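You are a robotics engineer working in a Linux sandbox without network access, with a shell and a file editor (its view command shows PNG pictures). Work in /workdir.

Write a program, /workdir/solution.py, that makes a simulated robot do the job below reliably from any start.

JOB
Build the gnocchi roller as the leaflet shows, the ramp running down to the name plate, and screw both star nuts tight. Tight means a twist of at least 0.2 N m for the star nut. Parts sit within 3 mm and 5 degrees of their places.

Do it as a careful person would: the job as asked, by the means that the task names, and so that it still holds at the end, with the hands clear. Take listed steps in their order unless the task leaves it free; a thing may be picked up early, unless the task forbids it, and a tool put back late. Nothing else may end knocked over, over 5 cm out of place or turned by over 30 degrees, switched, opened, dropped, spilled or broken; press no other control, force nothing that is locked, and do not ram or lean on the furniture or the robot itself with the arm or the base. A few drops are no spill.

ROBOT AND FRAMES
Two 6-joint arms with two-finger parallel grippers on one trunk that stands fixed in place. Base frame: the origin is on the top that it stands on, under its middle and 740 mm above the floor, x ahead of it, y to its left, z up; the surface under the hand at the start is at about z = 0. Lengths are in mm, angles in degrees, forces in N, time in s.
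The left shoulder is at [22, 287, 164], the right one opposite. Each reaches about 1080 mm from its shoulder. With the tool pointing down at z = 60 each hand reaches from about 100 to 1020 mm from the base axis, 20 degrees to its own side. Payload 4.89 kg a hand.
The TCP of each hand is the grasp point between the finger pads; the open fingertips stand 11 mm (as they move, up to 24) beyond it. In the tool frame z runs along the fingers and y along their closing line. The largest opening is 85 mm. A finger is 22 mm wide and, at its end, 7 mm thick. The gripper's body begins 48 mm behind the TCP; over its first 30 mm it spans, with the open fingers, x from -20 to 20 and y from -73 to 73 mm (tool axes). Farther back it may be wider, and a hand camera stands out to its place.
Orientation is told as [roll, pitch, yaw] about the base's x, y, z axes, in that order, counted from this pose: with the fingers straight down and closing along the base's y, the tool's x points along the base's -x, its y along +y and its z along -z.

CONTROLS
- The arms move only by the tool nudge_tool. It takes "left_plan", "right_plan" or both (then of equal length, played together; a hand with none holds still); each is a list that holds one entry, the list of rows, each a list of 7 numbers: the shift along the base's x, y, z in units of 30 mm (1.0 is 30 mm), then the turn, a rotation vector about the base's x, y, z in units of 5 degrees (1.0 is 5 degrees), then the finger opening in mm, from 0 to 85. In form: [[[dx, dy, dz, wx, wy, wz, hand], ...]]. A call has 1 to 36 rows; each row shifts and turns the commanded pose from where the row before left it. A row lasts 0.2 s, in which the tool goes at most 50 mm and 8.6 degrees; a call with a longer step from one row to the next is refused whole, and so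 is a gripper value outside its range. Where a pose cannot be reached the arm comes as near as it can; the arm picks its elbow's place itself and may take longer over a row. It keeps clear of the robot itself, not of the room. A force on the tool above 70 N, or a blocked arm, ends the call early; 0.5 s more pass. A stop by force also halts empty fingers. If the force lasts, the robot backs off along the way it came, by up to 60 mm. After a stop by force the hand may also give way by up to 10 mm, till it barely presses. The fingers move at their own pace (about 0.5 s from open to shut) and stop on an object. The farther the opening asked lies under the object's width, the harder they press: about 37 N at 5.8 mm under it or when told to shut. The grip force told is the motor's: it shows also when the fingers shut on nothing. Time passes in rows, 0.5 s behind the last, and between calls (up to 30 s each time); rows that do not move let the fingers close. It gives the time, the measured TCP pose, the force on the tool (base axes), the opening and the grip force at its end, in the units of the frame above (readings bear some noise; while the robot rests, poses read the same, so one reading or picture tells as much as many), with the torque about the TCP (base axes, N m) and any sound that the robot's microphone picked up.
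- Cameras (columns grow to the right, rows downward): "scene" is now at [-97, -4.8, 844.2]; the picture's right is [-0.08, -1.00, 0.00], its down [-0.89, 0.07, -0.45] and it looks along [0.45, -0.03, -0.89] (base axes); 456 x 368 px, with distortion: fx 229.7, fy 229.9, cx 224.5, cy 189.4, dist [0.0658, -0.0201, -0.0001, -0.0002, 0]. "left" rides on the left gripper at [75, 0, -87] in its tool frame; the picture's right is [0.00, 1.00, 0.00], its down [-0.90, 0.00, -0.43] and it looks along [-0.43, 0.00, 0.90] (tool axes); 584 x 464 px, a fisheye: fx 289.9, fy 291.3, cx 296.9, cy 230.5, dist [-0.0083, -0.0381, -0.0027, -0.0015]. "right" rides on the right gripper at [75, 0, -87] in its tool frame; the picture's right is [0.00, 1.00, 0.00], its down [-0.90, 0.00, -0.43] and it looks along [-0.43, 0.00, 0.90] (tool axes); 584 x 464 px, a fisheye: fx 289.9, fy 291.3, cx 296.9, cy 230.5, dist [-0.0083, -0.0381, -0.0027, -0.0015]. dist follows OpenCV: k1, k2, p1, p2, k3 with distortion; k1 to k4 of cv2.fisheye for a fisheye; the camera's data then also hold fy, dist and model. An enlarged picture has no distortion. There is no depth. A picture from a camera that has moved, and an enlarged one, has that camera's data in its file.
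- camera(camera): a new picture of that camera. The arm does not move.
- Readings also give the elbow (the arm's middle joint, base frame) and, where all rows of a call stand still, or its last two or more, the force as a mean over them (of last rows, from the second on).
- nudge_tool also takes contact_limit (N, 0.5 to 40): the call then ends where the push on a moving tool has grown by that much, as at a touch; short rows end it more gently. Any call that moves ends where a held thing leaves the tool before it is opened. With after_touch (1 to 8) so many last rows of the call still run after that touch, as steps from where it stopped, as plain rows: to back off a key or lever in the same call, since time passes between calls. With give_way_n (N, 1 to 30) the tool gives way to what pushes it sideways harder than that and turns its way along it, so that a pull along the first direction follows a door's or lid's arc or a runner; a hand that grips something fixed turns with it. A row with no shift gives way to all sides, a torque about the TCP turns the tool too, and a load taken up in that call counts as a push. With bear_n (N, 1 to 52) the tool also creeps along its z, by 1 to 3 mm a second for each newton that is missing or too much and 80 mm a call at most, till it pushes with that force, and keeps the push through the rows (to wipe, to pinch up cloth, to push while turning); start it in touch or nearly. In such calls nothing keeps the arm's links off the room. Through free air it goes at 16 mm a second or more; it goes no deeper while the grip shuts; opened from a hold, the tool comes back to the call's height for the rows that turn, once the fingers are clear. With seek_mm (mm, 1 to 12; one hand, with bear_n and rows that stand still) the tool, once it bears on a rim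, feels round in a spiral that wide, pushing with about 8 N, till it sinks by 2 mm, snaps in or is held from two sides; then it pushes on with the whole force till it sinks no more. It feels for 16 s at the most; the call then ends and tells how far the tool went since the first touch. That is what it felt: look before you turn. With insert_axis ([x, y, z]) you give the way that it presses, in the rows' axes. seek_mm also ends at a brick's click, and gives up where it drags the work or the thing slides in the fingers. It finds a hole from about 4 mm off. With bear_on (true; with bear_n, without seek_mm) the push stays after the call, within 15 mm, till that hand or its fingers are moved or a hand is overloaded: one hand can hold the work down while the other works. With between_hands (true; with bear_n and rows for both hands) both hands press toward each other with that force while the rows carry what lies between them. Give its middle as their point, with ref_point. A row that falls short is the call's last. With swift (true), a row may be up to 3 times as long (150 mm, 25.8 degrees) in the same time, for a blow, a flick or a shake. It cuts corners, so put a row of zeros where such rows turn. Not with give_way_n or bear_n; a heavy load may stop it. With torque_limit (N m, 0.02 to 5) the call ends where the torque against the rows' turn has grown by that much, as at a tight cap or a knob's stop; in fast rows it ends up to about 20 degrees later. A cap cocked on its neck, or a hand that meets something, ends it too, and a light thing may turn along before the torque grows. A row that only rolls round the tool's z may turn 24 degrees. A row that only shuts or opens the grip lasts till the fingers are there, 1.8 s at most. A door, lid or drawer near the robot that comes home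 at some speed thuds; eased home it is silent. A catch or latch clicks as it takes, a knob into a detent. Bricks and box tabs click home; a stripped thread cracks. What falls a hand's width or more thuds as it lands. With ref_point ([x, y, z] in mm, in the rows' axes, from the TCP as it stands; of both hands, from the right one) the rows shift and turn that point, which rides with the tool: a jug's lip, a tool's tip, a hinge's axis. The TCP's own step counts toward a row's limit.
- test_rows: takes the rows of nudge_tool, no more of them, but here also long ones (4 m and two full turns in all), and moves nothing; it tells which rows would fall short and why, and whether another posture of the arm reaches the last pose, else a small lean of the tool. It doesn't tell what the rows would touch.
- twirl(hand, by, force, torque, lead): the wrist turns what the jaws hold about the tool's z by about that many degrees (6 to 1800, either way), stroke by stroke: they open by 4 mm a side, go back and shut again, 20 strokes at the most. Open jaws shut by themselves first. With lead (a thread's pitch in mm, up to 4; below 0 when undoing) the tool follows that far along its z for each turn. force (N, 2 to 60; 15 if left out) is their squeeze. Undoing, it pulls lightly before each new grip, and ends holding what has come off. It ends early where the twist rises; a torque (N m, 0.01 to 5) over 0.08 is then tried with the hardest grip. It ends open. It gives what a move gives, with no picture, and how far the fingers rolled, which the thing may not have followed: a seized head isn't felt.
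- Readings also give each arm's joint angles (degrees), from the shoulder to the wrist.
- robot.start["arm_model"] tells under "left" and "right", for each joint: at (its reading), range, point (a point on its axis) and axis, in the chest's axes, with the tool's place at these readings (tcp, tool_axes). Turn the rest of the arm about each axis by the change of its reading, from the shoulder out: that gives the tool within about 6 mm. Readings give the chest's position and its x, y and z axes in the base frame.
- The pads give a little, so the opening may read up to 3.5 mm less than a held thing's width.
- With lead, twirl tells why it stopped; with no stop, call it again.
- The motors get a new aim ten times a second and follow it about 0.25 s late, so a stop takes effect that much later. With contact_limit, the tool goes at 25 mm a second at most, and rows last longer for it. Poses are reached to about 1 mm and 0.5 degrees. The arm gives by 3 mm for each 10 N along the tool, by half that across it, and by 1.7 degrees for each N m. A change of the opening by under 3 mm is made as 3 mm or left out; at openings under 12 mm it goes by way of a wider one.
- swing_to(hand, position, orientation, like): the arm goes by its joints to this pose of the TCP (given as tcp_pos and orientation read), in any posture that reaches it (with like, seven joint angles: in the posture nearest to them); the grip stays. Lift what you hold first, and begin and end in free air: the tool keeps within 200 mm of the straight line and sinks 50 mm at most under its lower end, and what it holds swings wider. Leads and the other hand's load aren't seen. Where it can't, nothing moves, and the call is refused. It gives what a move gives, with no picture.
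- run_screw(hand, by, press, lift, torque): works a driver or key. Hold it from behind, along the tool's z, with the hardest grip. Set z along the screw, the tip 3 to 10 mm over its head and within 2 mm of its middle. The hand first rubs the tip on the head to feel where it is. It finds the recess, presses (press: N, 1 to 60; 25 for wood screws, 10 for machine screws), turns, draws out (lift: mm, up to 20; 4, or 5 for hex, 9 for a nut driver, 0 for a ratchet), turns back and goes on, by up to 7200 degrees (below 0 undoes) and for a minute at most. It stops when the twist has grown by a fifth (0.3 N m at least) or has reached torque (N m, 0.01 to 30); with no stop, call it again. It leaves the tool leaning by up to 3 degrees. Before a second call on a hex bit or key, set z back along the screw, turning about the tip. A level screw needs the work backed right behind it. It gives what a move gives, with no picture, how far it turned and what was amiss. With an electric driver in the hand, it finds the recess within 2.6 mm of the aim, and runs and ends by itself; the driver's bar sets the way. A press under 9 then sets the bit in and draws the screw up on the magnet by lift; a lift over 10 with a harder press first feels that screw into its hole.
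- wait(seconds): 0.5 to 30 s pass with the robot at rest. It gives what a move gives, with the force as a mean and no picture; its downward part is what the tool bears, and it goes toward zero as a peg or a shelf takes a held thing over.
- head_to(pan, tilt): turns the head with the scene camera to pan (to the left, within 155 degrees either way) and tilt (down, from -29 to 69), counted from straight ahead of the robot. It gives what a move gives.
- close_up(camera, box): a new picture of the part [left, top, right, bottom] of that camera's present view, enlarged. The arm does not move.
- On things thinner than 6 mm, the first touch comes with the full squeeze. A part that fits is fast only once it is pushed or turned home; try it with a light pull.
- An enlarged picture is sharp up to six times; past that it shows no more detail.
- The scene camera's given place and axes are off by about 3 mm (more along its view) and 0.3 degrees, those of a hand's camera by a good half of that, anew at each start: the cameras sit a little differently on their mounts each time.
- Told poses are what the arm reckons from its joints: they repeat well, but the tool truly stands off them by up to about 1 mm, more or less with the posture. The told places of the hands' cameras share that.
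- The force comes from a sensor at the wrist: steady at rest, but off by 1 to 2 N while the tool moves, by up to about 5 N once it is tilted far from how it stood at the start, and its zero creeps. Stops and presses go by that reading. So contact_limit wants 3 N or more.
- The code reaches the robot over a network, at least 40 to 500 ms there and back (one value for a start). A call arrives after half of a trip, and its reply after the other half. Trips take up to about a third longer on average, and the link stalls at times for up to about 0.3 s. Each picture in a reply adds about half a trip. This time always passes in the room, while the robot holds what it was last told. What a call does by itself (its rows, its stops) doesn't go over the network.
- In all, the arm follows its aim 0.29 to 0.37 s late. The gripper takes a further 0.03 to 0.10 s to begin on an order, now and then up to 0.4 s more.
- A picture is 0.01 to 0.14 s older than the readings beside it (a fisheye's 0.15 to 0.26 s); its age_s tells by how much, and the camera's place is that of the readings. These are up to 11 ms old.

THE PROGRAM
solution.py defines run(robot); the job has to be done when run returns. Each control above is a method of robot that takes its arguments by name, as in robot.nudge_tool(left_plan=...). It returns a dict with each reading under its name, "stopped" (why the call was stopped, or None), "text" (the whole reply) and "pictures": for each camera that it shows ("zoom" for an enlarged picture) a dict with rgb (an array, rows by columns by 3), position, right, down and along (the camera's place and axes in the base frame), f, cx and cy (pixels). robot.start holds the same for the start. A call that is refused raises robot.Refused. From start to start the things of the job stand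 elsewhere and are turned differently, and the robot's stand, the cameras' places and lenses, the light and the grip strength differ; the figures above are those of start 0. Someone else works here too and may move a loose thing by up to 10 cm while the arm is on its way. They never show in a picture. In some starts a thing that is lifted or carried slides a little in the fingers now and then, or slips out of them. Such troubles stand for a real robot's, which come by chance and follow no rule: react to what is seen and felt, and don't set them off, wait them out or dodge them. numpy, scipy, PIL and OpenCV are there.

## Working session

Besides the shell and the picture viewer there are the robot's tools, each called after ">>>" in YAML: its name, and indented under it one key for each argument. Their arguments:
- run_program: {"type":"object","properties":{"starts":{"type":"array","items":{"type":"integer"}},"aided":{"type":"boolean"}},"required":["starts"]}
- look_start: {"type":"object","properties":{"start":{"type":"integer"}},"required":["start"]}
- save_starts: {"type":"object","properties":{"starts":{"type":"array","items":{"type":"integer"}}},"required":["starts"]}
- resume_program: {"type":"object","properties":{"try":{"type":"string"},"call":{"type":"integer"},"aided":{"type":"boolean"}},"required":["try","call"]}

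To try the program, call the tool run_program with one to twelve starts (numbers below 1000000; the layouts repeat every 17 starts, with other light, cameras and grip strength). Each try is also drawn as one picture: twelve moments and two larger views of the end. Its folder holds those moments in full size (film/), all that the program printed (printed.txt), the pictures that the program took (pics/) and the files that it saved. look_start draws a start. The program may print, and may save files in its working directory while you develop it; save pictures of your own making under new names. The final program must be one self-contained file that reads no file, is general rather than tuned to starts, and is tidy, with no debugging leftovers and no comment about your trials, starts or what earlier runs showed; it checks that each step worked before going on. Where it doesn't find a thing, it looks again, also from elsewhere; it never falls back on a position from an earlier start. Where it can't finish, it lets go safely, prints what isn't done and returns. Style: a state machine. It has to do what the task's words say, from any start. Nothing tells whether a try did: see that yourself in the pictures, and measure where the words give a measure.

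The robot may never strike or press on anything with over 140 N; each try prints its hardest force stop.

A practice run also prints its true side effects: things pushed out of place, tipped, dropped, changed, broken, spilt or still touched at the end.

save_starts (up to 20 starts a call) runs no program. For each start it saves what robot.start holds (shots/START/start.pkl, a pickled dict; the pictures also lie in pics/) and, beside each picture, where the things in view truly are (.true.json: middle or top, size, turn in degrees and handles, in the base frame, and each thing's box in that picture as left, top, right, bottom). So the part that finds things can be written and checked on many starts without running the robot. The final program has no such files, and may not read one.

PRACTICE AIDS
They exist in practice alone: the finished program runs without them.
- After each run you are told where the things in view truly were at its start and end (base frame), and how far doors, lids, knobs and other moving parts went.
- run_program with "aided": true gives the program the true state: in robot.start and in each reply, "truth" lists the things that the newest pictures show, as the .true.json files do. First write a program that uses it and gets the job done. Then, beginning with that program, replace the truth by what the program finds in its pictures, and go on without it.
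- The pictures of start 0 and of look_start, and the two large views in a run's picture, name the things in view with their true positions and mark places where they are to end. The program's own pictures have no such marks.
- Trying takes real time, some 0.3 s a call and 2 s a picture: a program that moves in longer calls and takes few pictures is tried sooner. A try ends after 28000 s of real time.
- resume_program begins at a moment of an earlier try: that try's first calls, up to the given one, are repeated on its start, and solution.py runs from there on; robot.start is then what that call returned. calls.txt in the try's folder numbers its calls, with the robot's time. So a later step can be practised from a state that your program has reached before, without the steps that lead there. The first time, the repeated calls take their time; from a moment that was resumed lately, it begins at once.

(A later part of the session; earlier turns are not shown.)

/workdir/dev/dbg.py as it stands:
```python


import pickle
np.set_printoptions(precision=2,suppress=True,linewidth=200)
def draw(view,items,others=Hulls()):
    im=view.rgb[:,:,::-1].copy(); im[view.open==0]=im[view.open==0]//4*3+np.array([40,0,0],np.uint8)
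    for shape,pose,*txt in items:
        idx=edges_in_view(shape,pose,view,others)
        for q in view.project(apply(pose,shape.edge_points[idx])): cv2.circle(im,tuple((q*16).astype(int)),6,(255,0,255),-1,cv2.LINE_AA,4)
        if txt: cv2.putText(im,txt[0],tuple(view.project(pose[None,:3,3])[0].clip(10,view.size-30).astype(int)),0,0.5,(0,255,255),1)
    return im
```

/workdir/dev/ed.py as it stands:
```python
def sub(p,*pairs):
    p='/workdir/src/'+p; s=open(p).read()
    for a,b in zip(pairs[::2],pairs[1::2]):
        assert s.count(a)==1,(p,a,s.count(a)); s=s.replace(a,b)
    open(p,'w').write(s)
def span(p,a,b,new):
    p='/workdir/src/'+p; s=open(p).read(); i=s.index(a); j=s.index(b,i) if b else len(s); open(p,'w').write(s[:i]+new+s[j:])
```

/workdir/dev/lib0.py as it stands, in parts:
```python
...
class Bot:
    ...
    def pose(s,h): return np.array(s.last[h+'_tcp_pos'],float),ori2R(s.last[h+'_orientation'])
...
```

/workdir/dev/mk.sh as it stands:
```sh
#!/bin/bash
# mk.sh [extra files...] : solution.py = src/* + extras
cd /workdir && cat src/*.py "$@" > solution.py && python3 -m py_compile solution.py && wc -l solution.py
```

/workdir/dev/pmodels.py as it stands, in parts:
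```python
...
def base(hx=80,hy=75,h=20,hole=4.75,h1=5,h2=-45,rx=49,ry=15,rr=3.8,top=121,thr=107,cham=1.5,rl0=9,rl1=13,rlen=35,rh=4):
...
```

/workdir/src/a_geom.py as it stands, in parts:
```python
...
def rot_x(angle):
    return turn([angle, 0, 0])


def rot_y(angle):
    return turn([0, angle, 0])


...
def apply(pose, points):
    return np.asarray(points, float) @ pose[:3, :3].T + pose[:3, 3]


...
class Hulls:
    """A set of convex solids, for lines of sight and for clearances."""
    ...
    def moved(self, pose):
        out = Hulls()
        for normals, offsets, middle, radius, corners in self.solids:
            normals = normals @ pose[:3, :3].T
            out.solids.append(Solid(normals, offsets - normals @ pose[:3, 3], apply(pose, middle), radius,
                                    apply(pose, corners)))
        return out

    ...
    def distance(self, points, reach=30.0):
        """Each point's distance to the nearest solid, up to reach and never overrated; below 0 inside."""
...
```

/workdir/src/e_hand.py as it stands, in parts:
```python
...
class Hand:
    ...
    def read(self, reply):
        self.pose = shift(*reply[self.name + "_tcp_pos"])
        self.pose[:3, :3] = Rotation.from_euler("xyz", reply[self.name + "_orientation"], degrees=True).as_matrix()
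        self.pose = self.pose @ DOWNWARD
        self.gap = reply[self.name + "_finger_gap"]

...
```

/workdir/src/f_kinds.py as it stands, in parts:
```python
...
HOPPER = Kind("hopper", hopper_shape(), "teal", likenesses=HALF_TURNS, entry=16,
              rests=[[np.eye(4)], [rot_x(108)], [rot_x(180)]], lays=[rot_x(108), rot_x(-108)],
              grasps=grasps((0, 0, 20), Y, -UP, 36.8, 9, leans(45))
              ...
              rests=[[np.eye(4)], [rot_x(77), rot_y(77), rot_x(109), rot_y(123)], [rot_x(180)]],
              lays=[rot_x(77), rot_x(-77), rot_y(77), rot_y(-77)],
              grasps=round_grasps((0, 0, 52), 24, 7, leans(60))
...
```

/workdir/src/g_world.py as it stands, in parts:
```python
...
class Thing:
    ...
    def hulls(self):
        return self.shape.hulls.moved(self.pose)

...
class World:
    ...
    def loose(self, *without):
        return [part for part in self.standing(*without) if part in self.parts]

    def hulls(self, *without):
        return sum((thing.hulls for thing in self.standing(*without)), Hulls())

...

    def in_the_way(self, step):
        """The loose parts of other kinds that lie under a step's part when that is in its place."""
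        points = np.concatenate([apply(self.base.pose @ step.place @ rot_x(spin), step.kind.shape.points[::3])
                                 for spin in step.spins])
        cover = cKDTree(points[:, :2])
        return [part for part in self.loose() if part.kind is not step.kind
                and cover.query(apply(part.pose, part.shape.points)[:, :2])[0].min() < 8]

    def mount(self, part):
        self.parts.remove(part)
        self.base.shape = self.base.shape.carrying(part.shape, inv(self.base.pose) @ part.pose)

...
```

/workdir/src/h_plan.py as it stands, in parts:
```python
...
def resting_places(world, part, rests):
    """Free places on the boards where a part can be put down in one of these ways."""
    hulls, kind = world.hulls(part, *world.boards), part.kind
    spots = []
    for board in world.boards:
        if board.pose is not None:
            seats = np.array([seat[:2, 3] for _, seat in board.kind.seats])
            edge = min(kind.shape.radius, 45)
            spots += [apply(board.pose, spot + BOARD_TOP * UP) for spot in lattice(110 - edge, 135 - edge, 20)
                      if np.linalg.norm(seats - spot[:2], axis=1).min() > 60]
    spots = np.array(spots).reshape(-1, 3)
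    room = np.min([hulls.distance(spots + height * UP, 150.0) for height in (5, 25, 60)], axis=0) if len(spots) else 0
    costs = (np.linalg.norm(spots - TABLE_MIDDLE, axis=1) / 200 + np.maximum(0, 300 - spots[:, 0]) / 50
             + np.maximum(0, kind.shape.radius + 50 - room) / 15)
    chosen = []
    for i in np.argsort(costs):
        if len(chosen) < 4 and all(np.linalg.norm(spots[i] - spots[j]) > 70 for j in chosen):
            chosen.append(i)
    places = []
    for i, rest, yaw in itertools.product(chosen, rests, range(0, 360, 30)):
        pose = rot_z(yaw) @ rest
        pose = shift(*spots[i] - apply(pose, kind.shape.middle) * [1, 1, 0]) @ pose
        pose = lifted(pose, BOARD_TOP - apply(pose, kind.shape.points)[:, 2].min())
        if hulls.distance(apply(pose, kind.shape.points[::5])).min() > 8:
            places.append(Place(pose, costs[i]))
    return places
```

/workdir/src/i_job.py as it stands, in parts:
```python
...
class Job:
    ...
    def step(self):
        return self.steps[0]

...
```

```bash
cd /workdir && export OMP_NUM_THREADS=1 OPENBLAS_NUM_THREADS=1 && python3 - <<'E'
exec(open('/workdir/dev/ed.py').read())
span('g_world.py','    def in_the_way','    def mount','''    def in_the_way(self, step):
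        """The loose parts of other kinds that lie under a step's part when that is in its place, or in its swing."""
        place, shape = self.base.pose @ step.place, step.kind.shape
        cover = cKDTree(apply(place, shape.points)[:, :2])
        swing = sum((shape.hulls.moved(place @ rot_x(spin)) for spin in step.spins), Hulls())
        others = {part: apply(part.pose, part.shape.points) for part in self.loose() if part.kind is not step.kind}
        return [part for part, points in others.items()
                if cover.query(points[:, :2])[0].min() < 8 or swing.distance(points).min() < 6]

''')
sub('h_plan.py','''    places = []
    for i, rest, yaw in''','''    rests = {tuple((rest @ like)[2, :3].round(2)): rest @ like for rest in rests for like in kind.likenesses}
    rests = sorted(rests.values(), key=lambda rest: -rest[2, :3] @ part.pose[2, :3])[:4]
    places = []
    for i, rest, yaw in''')
sub('f_kinds.py','lays=[rot_x(108), rot_x(-108)]','lays=[rot_x(108)]','lays=[rot_x(77), rot_x(-77), rot_y(77), rot_y(-77)]','lays=[rot_x(77), rot_y(77)]')
E
(python3 dev/t_plan.py 0 10 11 15 16 2 3 > /tmp/p1.txt &  python3 dev/t_plan.py 4 5 6 7 8 9 > /tmp/p2.txt; wait); cat /tmp/p1.txt /tmp/p2.txt
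```

```text
== _start0
  ramp     MO l c3.8 lean 0>0 open 8/18 fc 1.9/0.4 arm 99/99 roll 90>-94 z189 0.6s
  side fra MO l c2.3 lean 0>0 open 18/18 fc 0.0/1.4 arm 99/99 roll 91>89 z225 1.5s
  side fra MO l c6.1 lean 45>45 open 18/18 fc 0.0/1.5 arm 99/99 roll 75>59 z222 0.9s
  plain ro MO r c0.8 lean 0>0 open 17/17 fc 0.0/0.0 arm 99/99 roll -7>-80 z181 0.7s
  crank ro MO l c4.7 lean 10>55 open 17/17 fc 0.1/0.3 arm 99/99 roll 91>-40 z181 2.9s
  hopper   MO l c0.2 lean 0>0 open 18/18 fc 0.0/0.0 arm 99/99 roll -8>-1 z182 0.3s
  star nut ST l c2.2 lean 20>20 open 17/17 fc 0.0/0.0 arm 99/99 roll 4>34 z221 7.5s
  star nut MO l c0.2 lean 0>0 open 17/17 fc 0.0/0.0 arm 99/99 roll 10>0 z222 0.3s
  star nut ST l c6.7 lean 37>53 open 11/17 fc 1.1/0.0 arm 99/86 roll 25>-22 z208 0.9s
  star nut MO l c0.2 lean 0>0 open 17/17 fc 0.0/0.0 arm 99/99 roll 5>-1 z235 0.3s
  dough pu MO l c0.2 lean 0>0 open 18/18 fc 0.0/0.0 arm 99/99 roll 25>-1 z248 0.6s
== start10
  ramp     MO l c3.8 lean 0>0 open 5/18 fc 1.9/0.4 arm 99/99 roll 90>-94 z189 0.5s
  side fra MO l c2.3 lean 0>0 open 18/18 fc 0.0/1.4 arm 99/99 roll 91>89 z225 1.3s
  side fra MO l c6.1 lean 45>45 open 18/18 fc 0.0/1.5 arm 99/99 roll 75>58 z221 0.9s
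  plain ro MO r c0.8 lean 0>0 open 17/17 fc 0.0/0.0 arm 99/99 roll -11>-83 z181 0.7s
  crank ro MO l c4.7 lean 4>55 open 17/17 fc 0.0/0.3 arm 99/99 roll 84>-41 z180 2.6s
  hopper   MO l c0.3 lean 0>0 open 18/18 fc 0.0/0.0 arm 99/99 roll -25>0 z182 0.2s
  star nut MO r c1.0 lean 0>0 open 17/17 fc 0.0/0.0 arm 48/99 roll -113>-77 z221 1.1s
  star nut SH l c3.1 lean 34>11 open 18/18 fc 0.0/0.0 arm 99/99 roll -71>6 z223 4.8s
  star nut ST l c5.1 lean 26>53 open 17/17 fc 0.2/0.0 arm 42/99 roll 7>38 z211 2.1s
  star nut MO l c0.2 lean 0>0 open 17/17 fc 0.0/0.0 arm 99/99 roll 36>0 z234 0.3s
  dough pu MO l c0.1 lean 0>0 open 18/18 fc 0.0/0.0 arm 99/99 roll 19>23 z248 0.6s
== start11
  ramp     MO r c3.5 lean 0>0 open 8/18 fc 1.7/0.4 arm 99/44 roll -16>135 z189 0.5s
  side fra MO r c1.6 lean 0>0 open 18/18 fc 0.0/1.4 arm 99/99 roll -5>-42 z225 0.7s
  side fra MO l c1.6 lean 0>0 open 18/18 fc 0.0/1.4 arm 38/99 roll 57>15 z225 0.4s
  plain ro MO r c0.5 lean 0>0 open 17/17 fc 0.0/0.0 arm 99/99 roll -52>42 z181 0.7s
  dough pu ST l c1.5 lean 1>0 open 18/18 fc 0.0/0.0 arm 99/99 roll 0>34 z217 3.0s
  crank ro MO l c4.4 lean 13>55 open 17/17 fc 0.0/0.3 arm 99/44 roll 5>-82 z180 2.4s
  hopper   ST l c6.3 lean 30>30 open 18/18 fc 0.0/0.0 arm 29/99 roll -8>79 z219 0.6s
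  hopper   MO l c0.6 lean 0>0 open 18/18 fc 0.0/0.0 arm 99/99 roll -31>-69 z182 0.2s
  star nut MO l c0.6 lean 0>0 open 17/17 fc 0.0/0.0 arm 99/99 roll -38>-64 z221 0.4s
  star nut ST l c5.8 lean 25>60 open 17/17 fc 0.0/0.0 arm 32/99 roll 70>3 z243 0.9s
  star nut MO r c0.4 lean 0>0 open 17/17 fc 0.0/0.0 arm 99/99 roll -24>40 z234 0.5s
  dough pu MO r c0.1 lean 0>0 open 18/18 fc 0.0/0.0 arm 42/99 roll -12>-16 z248 0.4s
== start15
  ramp     MO r c3.7 lean 0>0 open 8/18 fc 1.8/0.4 arm 39/99 roll -16>144 z189 0.4s
  side fra MO r c1.5 lean 0>0 open 18/18 fc 0.0/1.4 arm 37/99 roll -5>-33 z225 0.5s
  side fra MO l c1.6 lean 0>0 open 18/18 fc 0.0/1.4 arm 43/99 roll 56>29 z225 0.3s
  plain ro MO l c0.5 lean 3>0 open 17/17 fc 0.0/0.0 arm 99/99 roll 9>-54 z181 0.5s
  dough pu ST r c3.7 lean 0>0 open 18/18 fc 0.0/0.0 arm 99/31 roll -35>0 z217 3.3s
  crank ro MO l c4.4 lean 13>55 open 17/17 fc 0.0/0.3 arm 99/99 roll 3>-76 z181 2.4s
  hopper   MO l c5.1 lean 30>30 open 18/18 fc 0.0/0.0 arm 15/99 roll -53>-67 z180 0.2s
  star nut ST l c7.4 lean 35>45 open 4/17 fc 2.6/0.0 arm 99/99 roll -8>-2 z197 7.1s
  star nut MO l c0.4 lean 0>0 open 17/17 fc 0.0/0.0 arm 99/99 roll 7>-51 z222 0.5s
  star nut SH l c2.0 lean 11>11 open 18/18 fc 0.0/0.0 arm 99/99 roll -43>-26 z210 2.6s
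  star nut ST l c5.3 lean 34>45 open 17/17 fc 0.2/0.0 arm 99/52 roll -13>41 z210 1.1s
  star nut MO l c0.5 lean 0>0 open 17/17 fc 0.0/0.0 arm 99/99 roll -25>-60 z235 0.5s
  dough pu MO l c0.3 lean 0>0 open 18/18 fc 0.0/0.0 arm 99/99 roll 46>-26 z248 0.4s
== start16
  ramp     MO r c3.8 lean 0>0 open 8/18 fc 1.9/0.4 arm 99/99 roll -16>146 z189 0.5s
  side fra MO r c1.5 lean 0>0 open 18/18 fc 0.0/1.4 arm 99/99 roll -5>-30 z225 0.6s
  side fra MO r c1.5 lean 0>0 open 18/18 fc 0.0/1.4 arm 99/99 roll 7>-38 z225 0.3s
  plain ro MO l c0.4 lean 3>0 open 17/17 fc 0.0/0.0 arm 38/99 roll 9>-54 z181 0.5s
  crank ro MO r c6.1 lean 12>45 open 17/17 fc 0.0/1.0 arm 44/30 roll -52>-109 z184 2.4s
  hopper   MO r c1.1 lean 0>0 open 18/18 fc 0.0/0.0 arm 99/99 roll 113>55 z182 0.3s
  star nut ST r c4.5 lean 35>35 open 17/17 fc 0.0/0.0 arm 22/37 roll -17>-12 z218 1.9s
  star nut MO l c0.4 lean 0>0 open 17/17 fc 0.0/0.0 arm 99/99 roll -14>-51 z222 0.5s
  star nut ST r c7.7 lean 37>53 open 17/17 fc 1.3/0.0 arm 99/48 roll 117>19 z208 5.7s
  star nut MO r c0.4 lean 0>0 open 17/17 fc 0.0/0.0 arm 99/99 roll 14>51 z235 0.5s
  dough pu MO r c0.4 lean 0>0 open 18/18 fc 0.0/0.0 arm 42/99 roll -41>43 z248 0.4s
== _start2
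  ramp     MO r c3.9 lean 0>0 open 8/18 fc 1.9/0.4 arm 50/99 roll -100>97 z189 0.4s
  side fra MO l c2.2 lean 15>15 open 18/18 fc 0.0/1.6 arm 99/99 roll 23>0 z308 1.2s
  side fra MO r c2.5 lean 0>0 open 18/18 fc 0.0/1.4 arm 99/99 roll -110>-85 z225 0.8s
  plain ro MO r c0.9 lean 2>0 open 17/17 fc 0.0/0.0 arm 99/99 roll -96>2 z182 0.5s
  crank ro MO r c4.9 lean 3>55 open 17/17 fc 0.0/0.3 arm 99/99 roll 87>41 z182 2.1s
  hopper   MO r c2.0 lean 30>30 open 18/18 fc 0.0/0.0 arm 99/99 roll 9>3 z180 2.6s
  star nut MO r c0.2 lean 0>0 open 17/17 fc 0.0/0.0 arm 99/99 roll 14>5 z222 1.5s
  star nut ST r c2.5 lean 20>20 open 17/17 fc 0.0/0.0 arm 99/99 roll -16>-12 z234 3.8s
  star nut MO r c0.2 lean 0>0 open 17/17 fc 0.0/0.0 arm 99/99 roll 6>4 z235 0.5s
  dough pu MO r c0.1 lean 0>0 open 18/18 fc 0.0/0.0 arm 99/99 roll -20>-19 z248 0.5s
== _start3
  ramp     MO r c3.8 lean 0>0 open 8/18 fc 1.9/0.4 arm 99/99 roll -16>142 z189 0.4s
  side fra MO r c1.5 lean 0>0 open 18/18 fc 0.0/1.4 arm 99/99 roll -5>-34 z225 0.6s
  side fra MO l c1.6 lean 0>0 open 18/18 fc 0.0/1.4 arm 42/99 roll 57>26 z225 0.3s
  plain ro MO l c0.4 lean 0>0 open 17/17 fc 0.0/0.0 arm 99/99 roll 3>-57 z181 0.6s
  crank ro MO l c7.3 lean 7>40 open 17/17 fc 0.0/2.3 arm 41/24 roll -2>-72 z184 2.6s
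  hopper   MO r c1.8 lean 0>0 open 18/18 fc 0.0/0.0 arm 20/99 roll -10>51 z182 0.2s
  star nut MO l c0.5 lean 0>0 open 17/17 fc 0.0/0.0 arm 34/99 roll -43>-53 z222 0.4s
  star nut SH l c1.9 lean 11>11 open 18/18 fc 0.2/0.0 arm 27/99 roll -21>16 z210 4.8s
  star nut ST r c6.6 lean 20>60 open 17/17 fc 0.0/0.0 arm 23/32 roll -31>-88 z213 0.9s
  star nut MO r c0.4 lean 0>0 open 17/17 fc 0.0/0.0 arm 32/99 roll 22>47 z235 0.5s
  dough pu MO l c0.1 lean 0>0 open 18/18 fc 0.0/0.0 arm 37/99 roll 2>31 z248 0.4s
== _start4
  ramp     MO l c3.9 lean 0>0 open 8/18 fc 1.9/0.4 arm 99/99 roll 49>-142 z189 0.6s
  side fra MO r c1.5 lean 0>0 open 18/18 fc 0.0/1.4 arm 39/99 roll -5>-24 z225 0.8s
  side fra MO l c1.7 lean 0>0 open 18/18 fc 0.0/1.4 arm 99/99 roll 57>35 z225 0.4s
  plain ro MO l c0.4 lean 0>0 open 17/17 fc 0.0/0.0 arm 99/99 roll 5>-49 z181 0.7s
  crank ro MO l c4.3 lean 2>55 open 17/17 fc 0.0/0.3 arm 99/99 roll -3>-73 z181 2.5s
  hopper   MO l c2.1 lean 15>15 open 18/18 fc 0.0/0.0 arm 21/99 roll -45>-55 z182 0.3s
  star nut MO l c0.4 lean 0>0 open 17/17 fc 0.0/0.0 arm 99/99 roll -42>-46 z222 0.5s
  star nut SH l c3.5 lean 39>11 open 18/18 fc 0.6/0.0 arm 32/99 roll 3>17 z220 3.9s
  star nut ST l c6.6 lean 20>60 open 17/17 fc 0.0/0.0 arm 23/37 roll 9>-106 z213 0.7s
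  star nut MO l c0.4 lean 0>0 open 17/17 fc 0.0/0.0 arm 99/99 roll -13>-54 z235 0.6s
  dough pu MO l c0.1 lean 0>0 open 18/18 fc 0.0/0.0 arm 99/99 roll 3>39 z248 0.5s
== _start5
  ramp     MO r c3.9 lean 0>0 open 5/18 fc 1.9/0.4 arm 99/99 roll -16>144 z189 0.5s
  side fra MO r c1.5 lean 0>0 open 18/18 fc 0.0/1.4 arm 99/99 roll -6>-33 z225 0.7s
  side fra MO r c1.5 lean 0>0 open 18/18 fc 0.0/1.4 arm 42/99 roll 6>-41 z225 0.4s
  plain ro MO l c0.4 lean 0>0 open 17/17 fc 0.0/0.0 arm 99/99 roll 9>-54 z181 0.6s
  dough pu ST l c1.8 lean 0>0 open 18/18 fc 0.0/0.0 arm 99/99 roll 9>31 z217 3.8s
  crank ro MO l c7.4 lean 8>40 open 17/17 fc 0.0/2.2 arm 99/23 roll 3>-71 z183 3.4s
  hopper   MO r c1.2 lean 0>0 open 18/18 fc 0.0/0.0 arm 25/99 roll 79>52 z182 0.2s
  star nut MO l c0.5 lean 0>0 open 17/17 fc 0.0/0.0 arm 34/99 roll -39>-51 z221 0.4s
  star nut ST l c5.8 lean 18>60 open 17/17 fc 0.0/0.0 arm 29/33 roll -3>11 z213 1.4s
  star nut MO r c0.4 lean 0>0 open 17/17 fc 0.0/0.0 arm 99/99 roll 4>48 z234 0.6s
  dough pu MO r c0.4 lean 0>0 open 18/18 fc 0.0/0.0 arm 99/99 roll -13>46 z248 0.5s
== _start6
  ramp     MO r c4.1 lean 1>0 open 5/18 fc 2.1/0.4 arm 99/99 roll -16>144 z189 0.5s
  side fra MO r c1.5 lean 0>0 open 18/18 fc 0.0/1.4 arm 99/99 roll -5>-33 z225 0.6s
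  side fra MO r c1.5 lean 0>0 open 18/18 fc 0.0/1.4 arm 99/99 roll 6>-41 z225 0.3s
  plain ro MO l c0.4 lean 0>0 open 17/17 fc 0.0/0.0 arm 99/99 roll 9>-55 z181 0.6s
  crank ro MO r c7.8 lean 5>40 open 17/17 fc 0.0/2.2 arm 31/24 roll -51>-113 z184 3.0s
  hopper   MO r c0.7 lean 1>0 open 18/18 fc 0.0/0.0 arm 44/99 roll 79>52 z182 0.2s
  star nut MO r c0.5 lean 0>0 open 17/17 fc 0.0/0.0 arm 99/99 roll 31>56 z221 0.6s
  star nut ST r c7.2 lean 30>60 open 17/17 fc 1.2/0.0 arm 32/30 roll -25>-5 z209 5.8s
  star nut MO r c0.4 lean 0>0 open 17/17 fc 0.0/0.0 arm 99/99 roll 19>48 z234 0.5s
  dough pu MO l c0.1 lean 0>0 open 18/18 fc 0.0/0.0 arm 34/99 roll 6>3 z248 0.5s
== _start7
  ramp     MO r c3.8 lean 0>0 open 8/18 fc 1.9/0.4 arm 99/99 roll -16>144 z189 0.5s
  side fra MO r c1.5 lean 0>0 open 18/18 fc 0.0/1.4 arm 99/99 roll -5>-32 z225 0.6s
  side fra MO r c1.5 lean 0>0 open 18/18 fc 0.0/1.4 arm 99/99 roll 7>-40 z225 0.3s
  plain ro MO l c0.4 lean 1>0 open 17/17 fc 0.0/0.0 arm 99/99 roll 9>-54 z181 0.6s
  crank ro MO l c5.4 lean 7>50 open 17/17 fc 0.0/1.5 arm 99/25 roll 2>-74 z181 2.8s
  hopper   MO r c2.9 lean 15>15 open 18/18 fc 0.0/0.0 arm 18/99 roll 7>57 z182 0.2s
  star nut MO l c0.5 lean 0>0 open 17/17 fc 0.0/0.0 arm 99/99 roll -39>-51 z222 0.4s
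  star nut SH l c1.3 lean 1>11 open 18/18 fc 0.0/0.0 arm 31/99 roll 17>17 z214 3.4s
  star nut ST r c6.3 lean 26>53 open 17/17 fc 0.0/0.0 arm 23/32 roll -30>-91 z212 0.8s
  star nut MO r c0.4 lean 0>0 open 17/17 fc 0.0/0.0 arm 42/99 roll -4>49 z235 0.5s
  dough pu MO l c4.9 lean 37>45 open 18/18 fc 0.4/0.0 arm 34/28 roll 100>5 z251 0.4s
== _start8
  ramp     MO r c3.8 lean 0>0 open 8/18 fc 1.9/0.4 arm 43/99 roll -16>144 z189 0.4s
  side fra MO r c1.5 lean 0>0 open 18/18 fc 0.0/1.4 arm 40/99 roll -5>-33 z225 0.5s
  side fra MO l c1.6 lean 0>0 open 18/18 fc 0.0/1.4 arm 99/99 roll 57>29 z225 0.3s
  plain ro MO l c0.5 lean 2>0 open 17/17 fc 0.0/0.0 arm 99/99 roll 9>-54 z182 0.5s
  star nut SH l c3.9 lean 26>11 open 12/18 fc 1.2/0.0 arm 43/99 roll -57>-56 z191 4.2s
  crank ro MO l c4.4 lean 4>55 open 17/17 fc 0.0/0.3 arm 99/35 roll 0>-76 z181 1.4s
  hopper   MO l c1.2 lean 15>15 open 18/18 fc 0.0/0.0 arm 27/99 roll 8>-61 z182 0.2s
  star nut ST l c7.3 lean 23>60 open 7/17 fc 1.4/0.0 arm 36/37 roll 33>-58 z199 4.2s
  star nut MO l c0.4 lean 0>0 open 17/17 fc 0.0/0.0 arm 99/99 roll 17>-51 z222 0.5s
  star nut ST l c5.5 lean 26>53 open 17/17 fc 0.1/0.0 arm 99/32 roll -33>-88 z245 1.5s
  star nut MO l c0.5 lean 0>0 open 17/17 fc 0.0/0.0 arm 99/99 roll 17>-60 z235 0.5s
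  dough pu MO l c0.4 lean 0>0 open 18/18 fc 0.0/0.0 arm 99/99 roll 14>-56 z248 0.4s
== _start9
  ramp     MO l c3.8 lean 0>0 open 8/18 fc 1.9/0.4 arm 99/99 roll 90>-94 z189 0.5s
  side fra MO l c2.3 lean 0>0 open 18/18 fc 0.0/1.4 arm 99/99 roll 91>89 z225 0.8s
  side fra MO l c2.3 lean 0>0 open 18/18 fc 0.0/1.4 arm 99/99 roll 91>88 z225 0.4s
  plain ro MO r c1.4 lean 7>0 open 17/17 fc 0.6/0.0 arm 50/99 roll -39>-86 z181 0.6s
  crank ro MO l c5.3 lean 13>55 open 17/17 fc 0.9/0.3 arm 99/99 roll 74>-43 z182 4.5s
  hopper   MO l c0.5 lean 0>0 open 18/18 fc 0.0/0.0 arm 99/99 roll 59>-1 z182 0.2s
  star nut MO l c0.2 lean 0>0 open 17/17 fc 0.0/0.0 arm 99/99 roll -11>0 z222 4.3s
  star nut ST l c3.4 lean 35>35 open 17/17 fc 0.0/0.0 arm 99/99 roll -7>15 z231 6.8s
  star nut MO l c0.2 lean 0>0 open 17/17 fc 0.0/0.0 arm 99/99 roll 34>-1 z235 0.2s
  dough pu MO l c0.3 lean 0>0 open 18/18 fc 0.0/0.0 arm 99/99 roll 46>-7 z248 0.5s
```

```bash
cd /workdir && dev/mk.sh dev/dbg.py dev/log.py && awk 'length>120' src/*.py
```

```text
2337 solution.py
```

>>> run_program:
  starts: [35,29,30,31,34,26,44,20,21,24,25,32]

```text
start 35: the program ran to its end; ended at 1496 s after 627 calls; force stops 0; side effects: none; picture: runs/014_start35/film.png
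truly, at the start (base frame, mm): gnocchi roller base middle [430.0, 20.0, 61.0], turned 90.0 degrees; ridged ramp middle [390.0, -180.0, 28.0], turned -90.0 degrees; side frame middle [380.0, -325.0, 59.0], turned 90.0 degrees; side frame middle [380.0, -255.0, 59.0], turned 90.0 degrees; plain roller middle [426.0, 190.0, 34.0], turned -161.0 degrees; crank roller middle [428.0, 288.0, 30.0], turned -161.0 degrees; hopper middle [566.0, -288.0, 33.0], turned 21.0 degrees; dough pusher middle [554.0, 161.0, 30.0], turned 43.0 degrees; star nut middle [554.0, -150.0, 29.0], turned 117.0 degrees; star nut middle [495.0, 368.0, 37.0], turned 109.0 degrees; roller board middle [440.0, 269.0, 10.0], turned 109.0 degrees; side frame board middle [450.0, -250.0, 19.0], turned 90.0 degrees
truly, at the end (base frame, mm): gnocchi roller base middle [430.0, 20.0, 61.0], turned 90.0 degrees; ridged ramp middle [449.0, 20.0, 32.0], turned 90.0 degrees; side frame middle [415.0, 68.0, 63.0], turned 90.0 degrees; side frame middle [414.0, -30.0, 63.0], turned 90.0 degrees; plain roller middle [396.0, 19.0, 85.0], turned -90.0 degrees; crank roller middle [437.0, 45.0, 68.0], turned 90.0 degrees; hopper middle [415.0, 20.0, 122.0], turned 90.0 degrees; dough pusher middle [415.0, 19.0, 141.0], turned 89.0 degrees; star nut middle [415.0, 69.0, 131.0], turned -60.0 degrees; star nut middle [415.0, -29.0, 131.0], turned 136.0 degrees
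The ramp is in place.
The first side frame is in place.
The second side frame is in place.
The plain roller is in place.
The crank roller is in place.
The hopper is in place.
The first star nut is in place.
Setback in CARRY: stopped in row 8 (right hand): the held thing left the tool; the commanded pose is now the measured one
Setback in CARRY: stopped in row 3 (right hand): the held thing left the tool; the commanded pose is now the measured one
The second star nut is in place.
Setback in INSERT: the part stopped 29.5 mm above its place
Setback in INSERT: the part stopped 26.7 mm above its place
Setback in INSERT: the part stopped 26.3 mm above its place
Setback in INSERT: the part stopped 26.3 mm above its place
The dough pusher is in place.
The gnocchi roller is built.

start 29: the program did not end by itself; ended at 55 s after 38 calls; force stops 0; side effects: none; picture: runs/014_start29/film.png
truly, at the start (base frame, mm): gnocchi roller base middle [454.0, 31.0, 61.0], turned 91.0 degrees; ridged ramp middle [390.0, -180.0, 28.0], turned -90.0 degrees; side frame middle [380.0, -325.0, 59.0], turned 90.0 degrees; side frame middle [380.0, -255.0, 59.0], turned 90.0 degrees; plain roller middle [425.0, 248.0, 34.0], turned 171.0 degrees; crank roller middle [474.0, 334.0, 30.0], turned 171.0 degrees; hopper middle [516.0, -284.0, 33.0], turned 25.0 degrees; dough pusher middle [559.0, 229.0, 46.0], turned 81.0 degrees; star nut middle [535.0, -172.0, 37.0], turned 90.0 degrees; star nut middle [481.0, 158.0, 11.0], turned 125.0 degrees; side frame board middle [450.0, -250.0, 19.0], turned 90.0 degrees; roller board middle [476.0, 311.0, 10.0], turned 81.0 degrees; gnocchi roller leaflet middle [170.0, -18.0, 133.0], turned 93.0 degrees
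truly, at the end (base frame, mm): gnocchi roller base middle [454.0, 31.0, 61.0], turned 91.0 degrees; ridged ramp middle [390.0, -180.0, 28.0], turned -90.0 degrees; side frame middle [380.0, -325.0, 59.0], turned 90.0 degrees; side frame middle [380.0, -255.0, 59.0], turned 90.0 degrees; plain roller middle [425.0, 248.0, 34.0], turned 171.0 degrees; crank roller middle [474.0, 334.0, 30.0], turned 171.0 degrees; hopper middle [516.0, -284.0, 33.0], turned 25.0 degrees; dough pusher middle [559.0, 229.0, 46.0], turned 81.0 degrees; star nut middle [535.0, -172.0, 37.0], turned 90.0 degrees; star nut middle [481.0, 158.0, 11.0], turned 125.0 degrees

start 30: the program ran to its end; ended at 1213 s after 518 calls; force stops 0; side effects: none; picture: runs/014_start30/film.png
truly, at the start (base frame, mm): gnocchi roller base middle [353.0, -15.0, 61.0], turned 138.0 degrees; ridged ramp middle [474.0, -205.0, 28.0], turned -45.0 degrees; side frame middle [569.0, -314.0, 59.0], turned 135.0 degrees; side frame middle [520.0, -265.0, 59.0], turned 135.0 degrees; plain roller middle [225.0, 89.0, 34.0], turned -127.0 degrees; crank roller middle [171.0, 171.0, 30.0], turned -127.0 degrees; hopper middle [651.0, -177.0, 33.0], turned 135.0 degrees; dough pusher middle [326.0, 163.0, 46.0], turned 54.0 degrees; star nut middle [573.0, -193.0, 29.0], turned 150.0 degrees; star nut middle [183.0, 275.0, 37.0], turned 143.0 degrees; gnocchi roller leaflet middle [179.0, -257.0, 133.0], turned 131.0 degrees; side frame board middle [566.0, -212.0, 19.0], turned 135.0 degrees
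truly, at the end (base frame, mm): gnocchi roller base middle [353.0, -14.0, 61.0], turned 138.0 degrees; ridged ramp middle [366.0, 0.0, 32.0], turned 138.0 degrees; side frame middle [307.0, 8.0, 63.0], turned 138.0 degrees; side frame middle [379.0, -58.0, 63.0], turned 138.0 degrees; plain roller middle [331.0, -40.0, 85.0], turned 138.0 degrees; crank roller middle [339.0, 7.0, 68.0], turned 138.0 degrees; hopper middle [343.0, -26.0, 122.0], turned 138.0 degrees; dough pusher middle [343.0, -26.0, 141.0], turned -43.0 degrees; star nut middle [306.0, 7.0, 131.0], turned 123.0 degrees; star nut middle [379.0, -58.0, 131.0], turned 46.0 degrees
The ramp is in place.
The first side frame is in place.
The second side frame is in place.
The plain roller is in place.
The crank roller is in place.
The hopper is in place.
Setback in CARRY: stopped in row 7 (left hand): the held thing left the tool; the commanded pose is now the measured one
The first star nut is in place.
The second star nut is in place.
The dough pusher is in place.
The gnocchi roller is built.

start 31: the program did not end by itself; ended at 52 s after 38 calls; force stops 0; side effects: none; picture: runs/014_start31/film.png
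truly, at the start (base frame, mm): gnocchi roller base middle [437.0, 27.0, 61.0], turned 85.0 degrees; ridged ramp middle [390.0, -180.0, 28.0], turned -90.0 degrees; side frame middle [380.0, -325.0, 59.0], turned 90.0 degrees; side frame middle [380.0, -255.0, 59.0], turned 90.0 degrees; plain roller middle [375.0, 231.0, 34.0], turned 179.0 degrees; crank roller middle [412.0, 323.0, 30.0], turned 179.0 degrees; hopper middle [509.0, -319.0, 33.0], turned 74.0 degrees; dough pusher middle [432.0, 168.0, 30.0], turned -6.0 degrees; star nut middle [556.0, -193.0, 29.0], turned -127.0 degrees; star nut middle [499.0, 222.0, 29.0], turned 109.0 degrees; roller board middle [417.0, 301.0, 10.0], turned 89.0 degrees; side frame board middle [450.0, -250.0, 19.0], turned 90.0 degrees
truly, at the end (base frame, mm): gnocchi roller base middle [437.0, 27.0, 61.0], turned 85.0 degrees; ridged ramp middle [390.0, -180.0, 28.0], turned -90.0 degrees; side frame middle [380.0, -325.0, 59.0], turned 90.0 degrees; side frame middle [380.0, -255.0, 59.0], turned 90.0 degrees; plain roller middle [375.0, 231.0, 34.0], turned 179.0 degrees; crank roller middle [412.0, 323.0, 30.0], turned 179.0 degrees; hopper middle [509.0, -319.0, 33.0], turned 74.0 degrees; dough pusher middle [432.0, 168.0, 30.0], turned -6.0 degrees; star nut middle [556.0, -193.0, 29.0], turned -127.0 degrees; star nut middle [499.0, 222.0, 29.0], turned 109.0 degrees

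start 34: the program ran to its end; ended at 423 s after 162 calls; force stops 0; side effects: noqui leaflet is still touched; picture: runs/014_start34/film.png
truly, at the start (base frame, mm): gnocchi roller base middle [361.0, -35.0, 61.0], turned 135.0 degrees; ridged ramp middle [474.0, -205.0, 28.0], turned -45.0 degrees; side frame middle [569.0, -314.0, 59.0], turned 135.0 degrees; side frame middle [520.0, -265.0, 59.0], turned 135.0 degrees; plain roller middle [192.0, 65.0, 34.0], turned -128.0 degrees; crank roller middle [141.0, 149.0, 30.0], turned -128.0 degrees; hopper middle [651.0, -177.0, 33.0], turned 135.0 degrees; dough pusher middle [325.0, 124.0, 30.0], turned 177.0 degrees; star nut middle [547.0, -78.0, 29.0], turned -175.0 degrees; star nut middle [156.0, 253.0, 37.0], turned 142.0 degrees; gnocchi roller leaflet middle [158.0, -244.0, 133.0], turned 134.0 degrees; side frame board middle [566.0, -212.0, 19.0], turned 135.0 degrees
truly, at the end (base frame, mm): gnocchi roller base middle [361.0, -35.0, 61.0], turned 135.0 degrees; ridged ramp middle [375.0, -21.0, 32.0], turned 136.0 degrees; side frame middle [570.0, -314.0, 59.0], turned 135.0 degrees; side frame middle [385.0, -81.0, 63.0], turned 135.0 degrees; plain roller middle [192.0, 65.0, 34.0], turned -128.0 degrees; crank roller middle [141.0, 149.0, 30.0], turned -128.0 degrees; hopper middle [651.0, -177.0, 33.0], turned 135.0 degrees; dough pusher middle [325.0, 124.0, 30.0], turned 177.0 degrees; star nut middle [547.0, -82.0, 29.0], turned -90.0 degrees; star nut middle [156.0, 253.0, 37.0], turned 142.0 degrees
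The ramp is in place.
The first side frame is in place.
Setback in CARRY: there is no clear way
Setback in RECOVER: there is no place for the part that is held
Setback in RECOVER: there is no place for the part that is held
Setback in RECOVER: there is no place for the part that is held
Setback in RECOVER: there is no place for the part that is held
Setback in RECOVER: there is no place for the part that is held
Setback in RECOVER: there is no place for the part that is held
Setback in RECOVER: there is no place for the part that is held
Setback in RECOVER: there is no place for the part that is held
Setback in RECOVER: there is no place for the part that is held
Setback in RECOVER: there is no place for the part that is held
Setback in RECOVER: there is no place for the part that is held
Setback in RECOVER: there is no place for the part that is held
Setback in RECOVER: there is no place for the part that is held
Setback in RECOVER: there is no place for the part that is held
Not done: second side frame, plain roller, crank roller, hopper, first star nut, second star nut, dough pusher

start 26: the program ran to its end; ended at 1109 s after 457 calls; force stops 0; side effects: none; picture: runs/014_start26/film.png
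truly, at the start (base frame, mm): gnocchi roller base middle [325.0, 0.0, 61.0], turned 135.0 degrees; ridged ramp middle [438.0, -170.0, 28.0], turned -45.0 degrees; side frame middle [534.0, -279.0, 59.0], turned 135.0 degrees; side frame middle [484.0, -230.0, 59.0], turned 135.0 degrees; plain roller middle [130.0, 116.0, 34.0], turned -148.0 degrees; crank roller middle [110.0, 213.0, 30.0], turned -148.0 degrees; hopper middle [624.0, -107.0, 33.0], turned -154.0 degrees; dough pusher middle [184.0, 69.0, 30.0], turned 3.0 degrees; star nut middle [535.0, -61.0, 37.0], turned 135.0 degrees; star nut middle [158.0, 306.0, 37.0], turned 122.0 degrees; gnocchi roller leaflet middle [155.0, -237.0, 133.0], turned 130.0 degrees; side frame board middle [530.0, -177.0, 19.0], turned 135.0 degrees
truly, at the end (base frame, mm): gnocchi roller base middle [325.0, 1.0, 61.0], turned 135.0 degrees; ridged ramp middle [339.0, 15.0, 32.0], turned 135.0 degrees; side frame middle [350.0, -45.0, 63.0], turned 135.0 degrees; side frame middle [280.0, 25.0, 63.0], turned 135.0 degrees; plain roller middle [301.0, -23.0, 85.0], turned 135.0 degrees; crank roller middle [313.0, 23.0, 68.0], turned 135.0 degrees; hopper middle [314.0, -10.0, 122.0], turned 135.0 degrees; dough pusher middle [315.0, -11.0, 141.0], turned -45.0 degrees; star nut middle [349.0, -45.0, 131.0], turned 112.0 degrees; star nut middle [280.0, 25.0, 131.0], turned 60.0 degrees
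The ramp is in place.
The first side frame is in place.
The second side frame is in place.
The plain roller is in place.
The crank roller is in place.
The hopper is in place.
The first star nut is in place.
The second star nut is in place.
The dough pusher is in place.
The gnocchi roller is built.

start 44: the program ran to its end; ended at 325 s after 155 calls; force stops 0; side effects: none; picture: runs/014_start44/film.png
truly, at the start (base frame, mm): gnocchi roller base middle [342.0, -11.0, 61.0], turned 136.0 degrees; ridged ramp middle [474.0, -205.0, 28.0], turned -45.0 degrees; side frame middle [569.0, -314.0, 59.0], turned 135.0 degrees; side frame middle [520.0, -265.0, 59.0], turned 135.0 degrees; plain roller middle [199.0, 82.0, 34.0], turned -132.0 degrees; crank roller middle [154.0, 169.0, 30.0], turned -132.0 degrees; hopper middle [675.0, -158.0, 33.0], turned 121.0 degrees; dough pusher middle [326.0, 165.0, 46.0], turned 154.0 degrees; star nut middle [576.0, -66.0, 28.0], turned -57.0 degrees; star nut middle [176.0, 272.0, 37.0], turned 138.0 degrees; gnocchi roller leaflet middle [199.0, -272.0, 133.0], turned 130.0 degrees; side frame board middle [566.0, -212.0, 19.0], turned 135.0 degrees
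truly, at the end (base frame, mm): gnocchi roller base middle [342.0, -11.0, 61.0], turned 136.0 degrees; ridged ramp middle [356.0, 3.0, 32.0], turned 136.0 degrees; side frame middle [569.0, -315.0, 59.0], turned 135.0 degrees; side frame middle [367.0, -55.0, 63.0], turned 136.0 degrees; plain roller middle [199.0, 82.0, 34.0], turned -132.0 degrees; crank roller middle [154.0, 169.0, 30.0], turned -132.0 degrees; hopper middle [675.0, -158.0, 33.0], turned 121.0 degrees; dough pusher middle [326.0, 165.0, 46.0], turned 154.0 degrees; star nut middle [579.0, -64.0, 27.0], turned -6.0 degrees; star nut middle [176.0, 272.0, 37.0], turned 138.0 degrees
The ramp is in place.
The first side frame is in place.
Setback in CARRY: there is no clear way
Setback in RECOVER: there is no place for the part that is held
Setback in RECOVER: there is no place for the part that is held
Setback in RECOVER: there is no place for the part that is held
Setback in RECOVER: there is no place for the part that is held
Setback in RECOVER: there is no place for the part that is held
Setback in RECOVER: there is no place for the part that is held
Setback in RECOVER: there is no place for the part that is held
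Setback in RECOVER: there is no place for the part that is held
Setback in RECOVER: there is no place for the part that is held
Setback in RECOVER: there is no place for the part that is held
Setback in RECOVER: there is no place for the part that is held
Setback in RECOVER: there is no place for the part that is held
Setback in RECOVER: there is no place for the part that is held
Setback in RECOVER: there is no place for the part that is held
Not done: second side frame, plain roller, crank roller, hopper, first star nut, second star nut, dough pusher

start 20: the program did not end by itself; ended at 68 s after 38 calls; force stops 0; side effects: none; picture: runs/014_start20/film.png
truly, at the start (base frame, mm): gnocchi roller base middle [433.0, 53.0, 61.0], turned 91.0 degrees; ridged ramp middle [390.0, -180.0, 28.0], turned -90.0 degrees; side frame middle [380.0, -325.0, 59.0], turned 90.0 degrees; side frame middle [380.0, -255.0, 59.0], turned 90.0 degrees; plain roller middle [428.0, 223.0, 34.0], turned 174.0 degrees; crank roller middle [472.0, 311.0, 30.0], turned 174.0 degrees; hopper middle [522.0, -313.0, 33.0], turned 166.0 degrees; dough pusher middle [563.0, 211.0, 46.0], turned 84.0 degrees; star nut middle [549.0, -114.0, 11.0], turned 34.0 degrees; star nut middle [567.0, 354.0, 37.0], turned 84.0 degrees; side frame board middle [450.0, -250.0, 19.0], turned 90.0 degrees; roller board middle [475.0, 288.0, 10.0], turned 84.0 degrees; gnocchi roller leaflet middle [170.0, -7.0, 133.0], turned 89.0 degrees
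truly, at the end (base frame, mm): gnocchi roller base middle [433.0, 53.0, 61.0], turned 91.0 degrees; ridged ramp middle [390.0, -180.0, 28.0], turned -90.0 degrees; side frame middle [380.0, -325.0, 59.0], turned 90.0 degrees; side frame middle [380.0, -255.0, 59.0], turned 90.0 degrees; plain roller middle [428.0, 223.0, 34.0], turned 174.0 degrees; crank roller middle [472.0, 311.0, 30.0], turned 174.0 degrees; hopper middle [522.0, -313.0, 33.0], turned 166.0 degrees; dough pusher middle [563.0, 211.0, 46.0], turned 84.0 degrees; star nut middle [549.0, -114.0, 11.0], turned 34.0 degrees; star nut middle [567.0, 354.0, 37.0], turned 84.0 degrees

start 21: the program ran to its end; ended at 1233 s after 477 calls; force stops 0; side effects: none; picture: runs/014_start21/film.png
truly, at the start (base frame, mm): gnocchi roller base middle [451.0, 35.0, 61.0], turned 98.0 degrees; ridged ramp middle [390.0, -180.0, 28.0], turned -90.0 degrees; side frame middle [380.0, -325.0, 59.0], turned 90.0 degrees; side frame middle [380.0, -255.0, 59.0], turned 90.0 degrees; plain roller middle [433.0, 224.0, 34.0], turned 176.0 degrees; crank roller middle [474.0, 314.0, 30.0], turned 176.0 degrees; hopper middle [535.0, -285.0, 33.0], turned 90.0 degrees; dough pusher middle [567.0, 216.0, 46.0], turned 86.0 degrees; star nut middle [565.0, -134.0, 21.0], turned 66.0 degrees; star nut middle [569.0, 359.0, 37.0], turned 86.0 degrees; side frame board middle [450.0, -250.0, 19.0], turned 90.0 degrees; roller board middle [478.0, 291.0, 10.0], turned 86.0 degrees; gnocchi roller leaflet middle [178.0, -64.0, 133.0], turned 90.0 degrees
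truly, at the end (base frame, mm): gnocchi roller base middle [451.0, 35.0, 61.0], turned 98.0 degrees; ridged ramp middle [470.0, 38.0, 32.0], turned 98.0 degrees; side frame middle [430.0, 82.0, 63.0], turned 98.0 degrees; side frame middle [443.0, -15.0, 63.0], turned 98.0 degrees; plain roller middle [418.0, 30.0, 85.0], turned 98.0 degrees; crank roller middle [454.0, 62.0, 68.0], turned 98.0 degrees; hopper middle [436.0, 33.0, 122.0], turned 98.0 degrees; dough pusher middle [435.0, 33.0, 141.0], turned 98.0 degrees; star nut middle [429.0, 82.0, 131.0], turned -166.0 degrees; star nut middle [443.0, -15.0, 131.0], turned 14.0 degrees
The ramp is in place.
The first side frame is in place.
The second side frame is in place.
The plain roller is in place.
The crank roller is in place.
The hopper is in place.
The first star nut is in place.
The second star nut is in place.
The dough pusher is in place.
The gnocchi roller is built.

start 24: the program ran to its end; ended at 1217 s after 487 calls; force stops 0; side effects: none; picture: runs/014_start24/film.png
truly, at the start (base frame, mm): gnocchi roller base middle [432.0, 30.0, 61.0], turned 91.0 degrees; ridged ramp middle [390.0, -180.0, 28.0], turned -90.0 degrees; side frame middle [380.0, -325.0, 59.0], turned 90.0 degrees; side frame middle [380.0, -255.0, 59.0], turned 90.0 degrees; plain roller middle [426.0, 224.0, 34.0], turned -180.0 degrees; crank roller middle [461.0, 316.0, 30.0], turned -180.0 degrees; hopper middle [567.0, -315.0, 33.0], turned -177.0 degrees; dough pusher middle [530.0, 140.0, 20.0], turned -16.0 degrees; star nut middle [531.0, -144.0, 29.0], turned 158.0 degrees; star nut middle [551.0, 369.0, 37.0], turned 90.0 degrees; side frame board middle [450.0, -250.0,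 19.0], turned 90.0 degrees; roller board middle [466.0, 294.0, 10.0], turned 90.0 degrees; gnocchi roller leaflet middle [183.0, -21.0, 133.0], turned 95.0 degrees
truly, at the end (base frame, mm): gnocchi roller base middle [432.0, 30.0, 61.0], turned 92.0 degrees; ridged ramp middle [452.0, 31.0, 32.0], turned 92.0 degrees; side frame middle [415.0, 79.0, 63.0], turned 92.0 degrees; side frame middle [418.0, -19.0, 63.0], turned 91.0 degrees; plain roller middle [398.0, 29.0, 85.0], turned 92.0 degrees; crank roller middle [438.0, 56.0, 68.0], turned 91.0 degrees; hopper middle [417.0, 30.0, 122.0], turned -88.0 degrees; dough pusher middle [418.0, 29.0, 141.0], turned -88.0 degrees; star nut middle [415.0, 79.0, 131.0], turned -52.0 degrees; star nut middle [418.0, -19.0, 131.0], turned 18.0 degrees
The ramp is in place.
The first side frame is in place.
The second side frame is in place.
The plain roller is in place.
The crank roller is in place.
The hopper is in place.
The first star nut is in place.
Setback in GRASP: the fingers shut to 16 mm instead of 26
The second star nut is in place.
The dough pusher is in place.
The gnocchi roller is built.

start 25: the program ran to its end; ended at 1306 s after 539 calls; force stops 0; side effects: noqui pusher on the floor; picture: runs/014_start25/film.png
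truly, at the start (base frame, mm): gnocchi roller base middle [430.0, 20.0, 61.0], turned 90.0 degrees; ridged ramp middle [390.0, -180.0, 28.0], turned -90.0 degrees; side frame middle [380.0, -325.0, 59.0], turned 90.0 degrees; side frame middle [380.0, -255.0, 59.0], turned 90.0 degrees; plain roller middle [449.0, 228.0, 34.0], turned -179.0 degrees; crank roller middle [482.0, 321.0, 30.0], turned -179.0 degrees; hopper middle [504.0, -330.0, 33.0], turned 138.0 degrees; dough pusher middle [558.0, 151.0, 30.0], turned 0.0 degrees; star nut middle [573.0, -112.0, 11.0], turned 83.0 degrees; star nut middle [421.0, 181.0, 21.0], turned -87.0 degrees; side frame board middle [450.0, -250.0, 19.0], turned 90.0 degrees; gnocchi roller leaflet middle [184.0, -45.0, 133.0], turned 87.0 degrees; roller board middle [488.0, 299.0, 10.0], turned 91.0 degrees
truly, at the end (base frame, mm): gnocchi roller base middle [430.0, 20.0, 61.0], turned 90.0 degrees; ridged ramp middle [450.0, 21.0, 32.0], turned 90.0 degrees; side frame middle [415.0, 69.0, 63.0], turned 90.0 degrees; side frame middle [414.0, -29.0, 63.0], turned 90.0 degrees; plain roller middle [396.0, 21.0, 85.0], turned 90.0 degrees; crank roller middle [436.0, 45.0, 68.0], turned 90.0 degrees; hopper middle [415.0, 20.0, 122.0], turned 90.0 degrees; dough pusher middle [486.0, 489.0, -720.0], turned -165.0 degrees; star nut middle [415.0, -29.0, 131.0], turned 3.0 degrees; star nut middle [415.0, 69.0, 131.0], turned 7.0 degrees
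The ramp is in place.
The first side frame is in place.
The second side frame is in place.
The plain roller is in place.
Setback in SET_DOWN: the hand would not fit at the place with the part held so
The crank roller is in place.
The hopper is in place.
The first star nut is in place.
The second star nut is in place.
Setback in CARRY: stopped in row 6 (left hand): the held thing left the tool; the commanded pose is now the measured one
Setback in INSPECT: there is no way to handle the dough pusher
Setback in INSPECT: there is no way to handle the dough pusher
Setback in INSPECT: there is no way to handle the dough pusher
Setback in INSPECT: there is no way to handle the dough pusher
Setback in INSPECT: there is no way to handle the dough pusher
Not done: dough pusher

start 32: the program ran to its end; ended at 1482 s after 555 calls; force stops 0; side effects: none; picture: runs/014_start32/film.png
truly, at the start (base frame, mm): gnocchi roller base middle [430.0, 20.0, 61.0], turned 90.0 degrees; ridged ramp middle [393.0, -183.0, 28.0], turned -91.0 degrees; side frame middle [379.0, -328.0, 59.0], turned 89.0 degrees; side frame middle [381.0, -258.0, 59.0], turned 89.0 degrees; plain roller middle [373.0, 230.0, 34.0], turned 177.0 degrees; crank roller middle [412.0, 321.0, 30.0], turned 177.0 degrees; hopper middle [508.0, -327.0, 33.0], turned -100.0 degrees; dough pusher middle [422.0, 161.0, 30.0], turned 149.0 degrees; star nut middle [544.0, -169.0, 28.0], turned 100.0 degrees; star nut middle [560.0, 150.0, 12.0], turned -19.0 degrees; side frame board middle [451.0, -255.0, 19.0], turned 89.0 degrees; roller board middle [416.0, 298.0, 10.0], turned 87.0 degrees; gnocchi roller leaflet middle [170.0, -62.0, 133.0], turned 92.0 degrees
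truly, at the end (base frame, mm): gnocchi roller base middle [429.0, 20.0, 61.0], turned 90.0 degrees; ridged ramp middle [450.0, 19.0, 32.0], turned 90.0 degrees; side frame middle [415.0, 69.0, 63.0], turned 90.0 degrees; side frame middle [414.0, -29.0, 63.0], turned 90.0 degrees; plain roller middle [396.0, 20.0, 85.0], turned 90.0 degrees; crank roller middle [436.0, 46.0, 68.0], turned 90.0 degrees; hopper middle [415.0, 20.0, 122.0], turned -90.0 degrees; dough pusher middle [415.0, 20.0, 141.0], turned 90.0 degrees; star nut middle [415.0, 69.0, 131.0], turned 128.0 degrees; star nut middle [414.0, -29.0, 131.0], turned 135.0 degrees
The ramp is in place.
The first side frame is in place.
The second side frame is in place.
The plain roller is in place.
The crank roller is in place.
The hopper is in place.
Setback in APPROACH: the star nut is not where it was
The first star nut is in place.
The second star nut is in place.
The dough pusher is in place.
The gnocchi roller is built.
```

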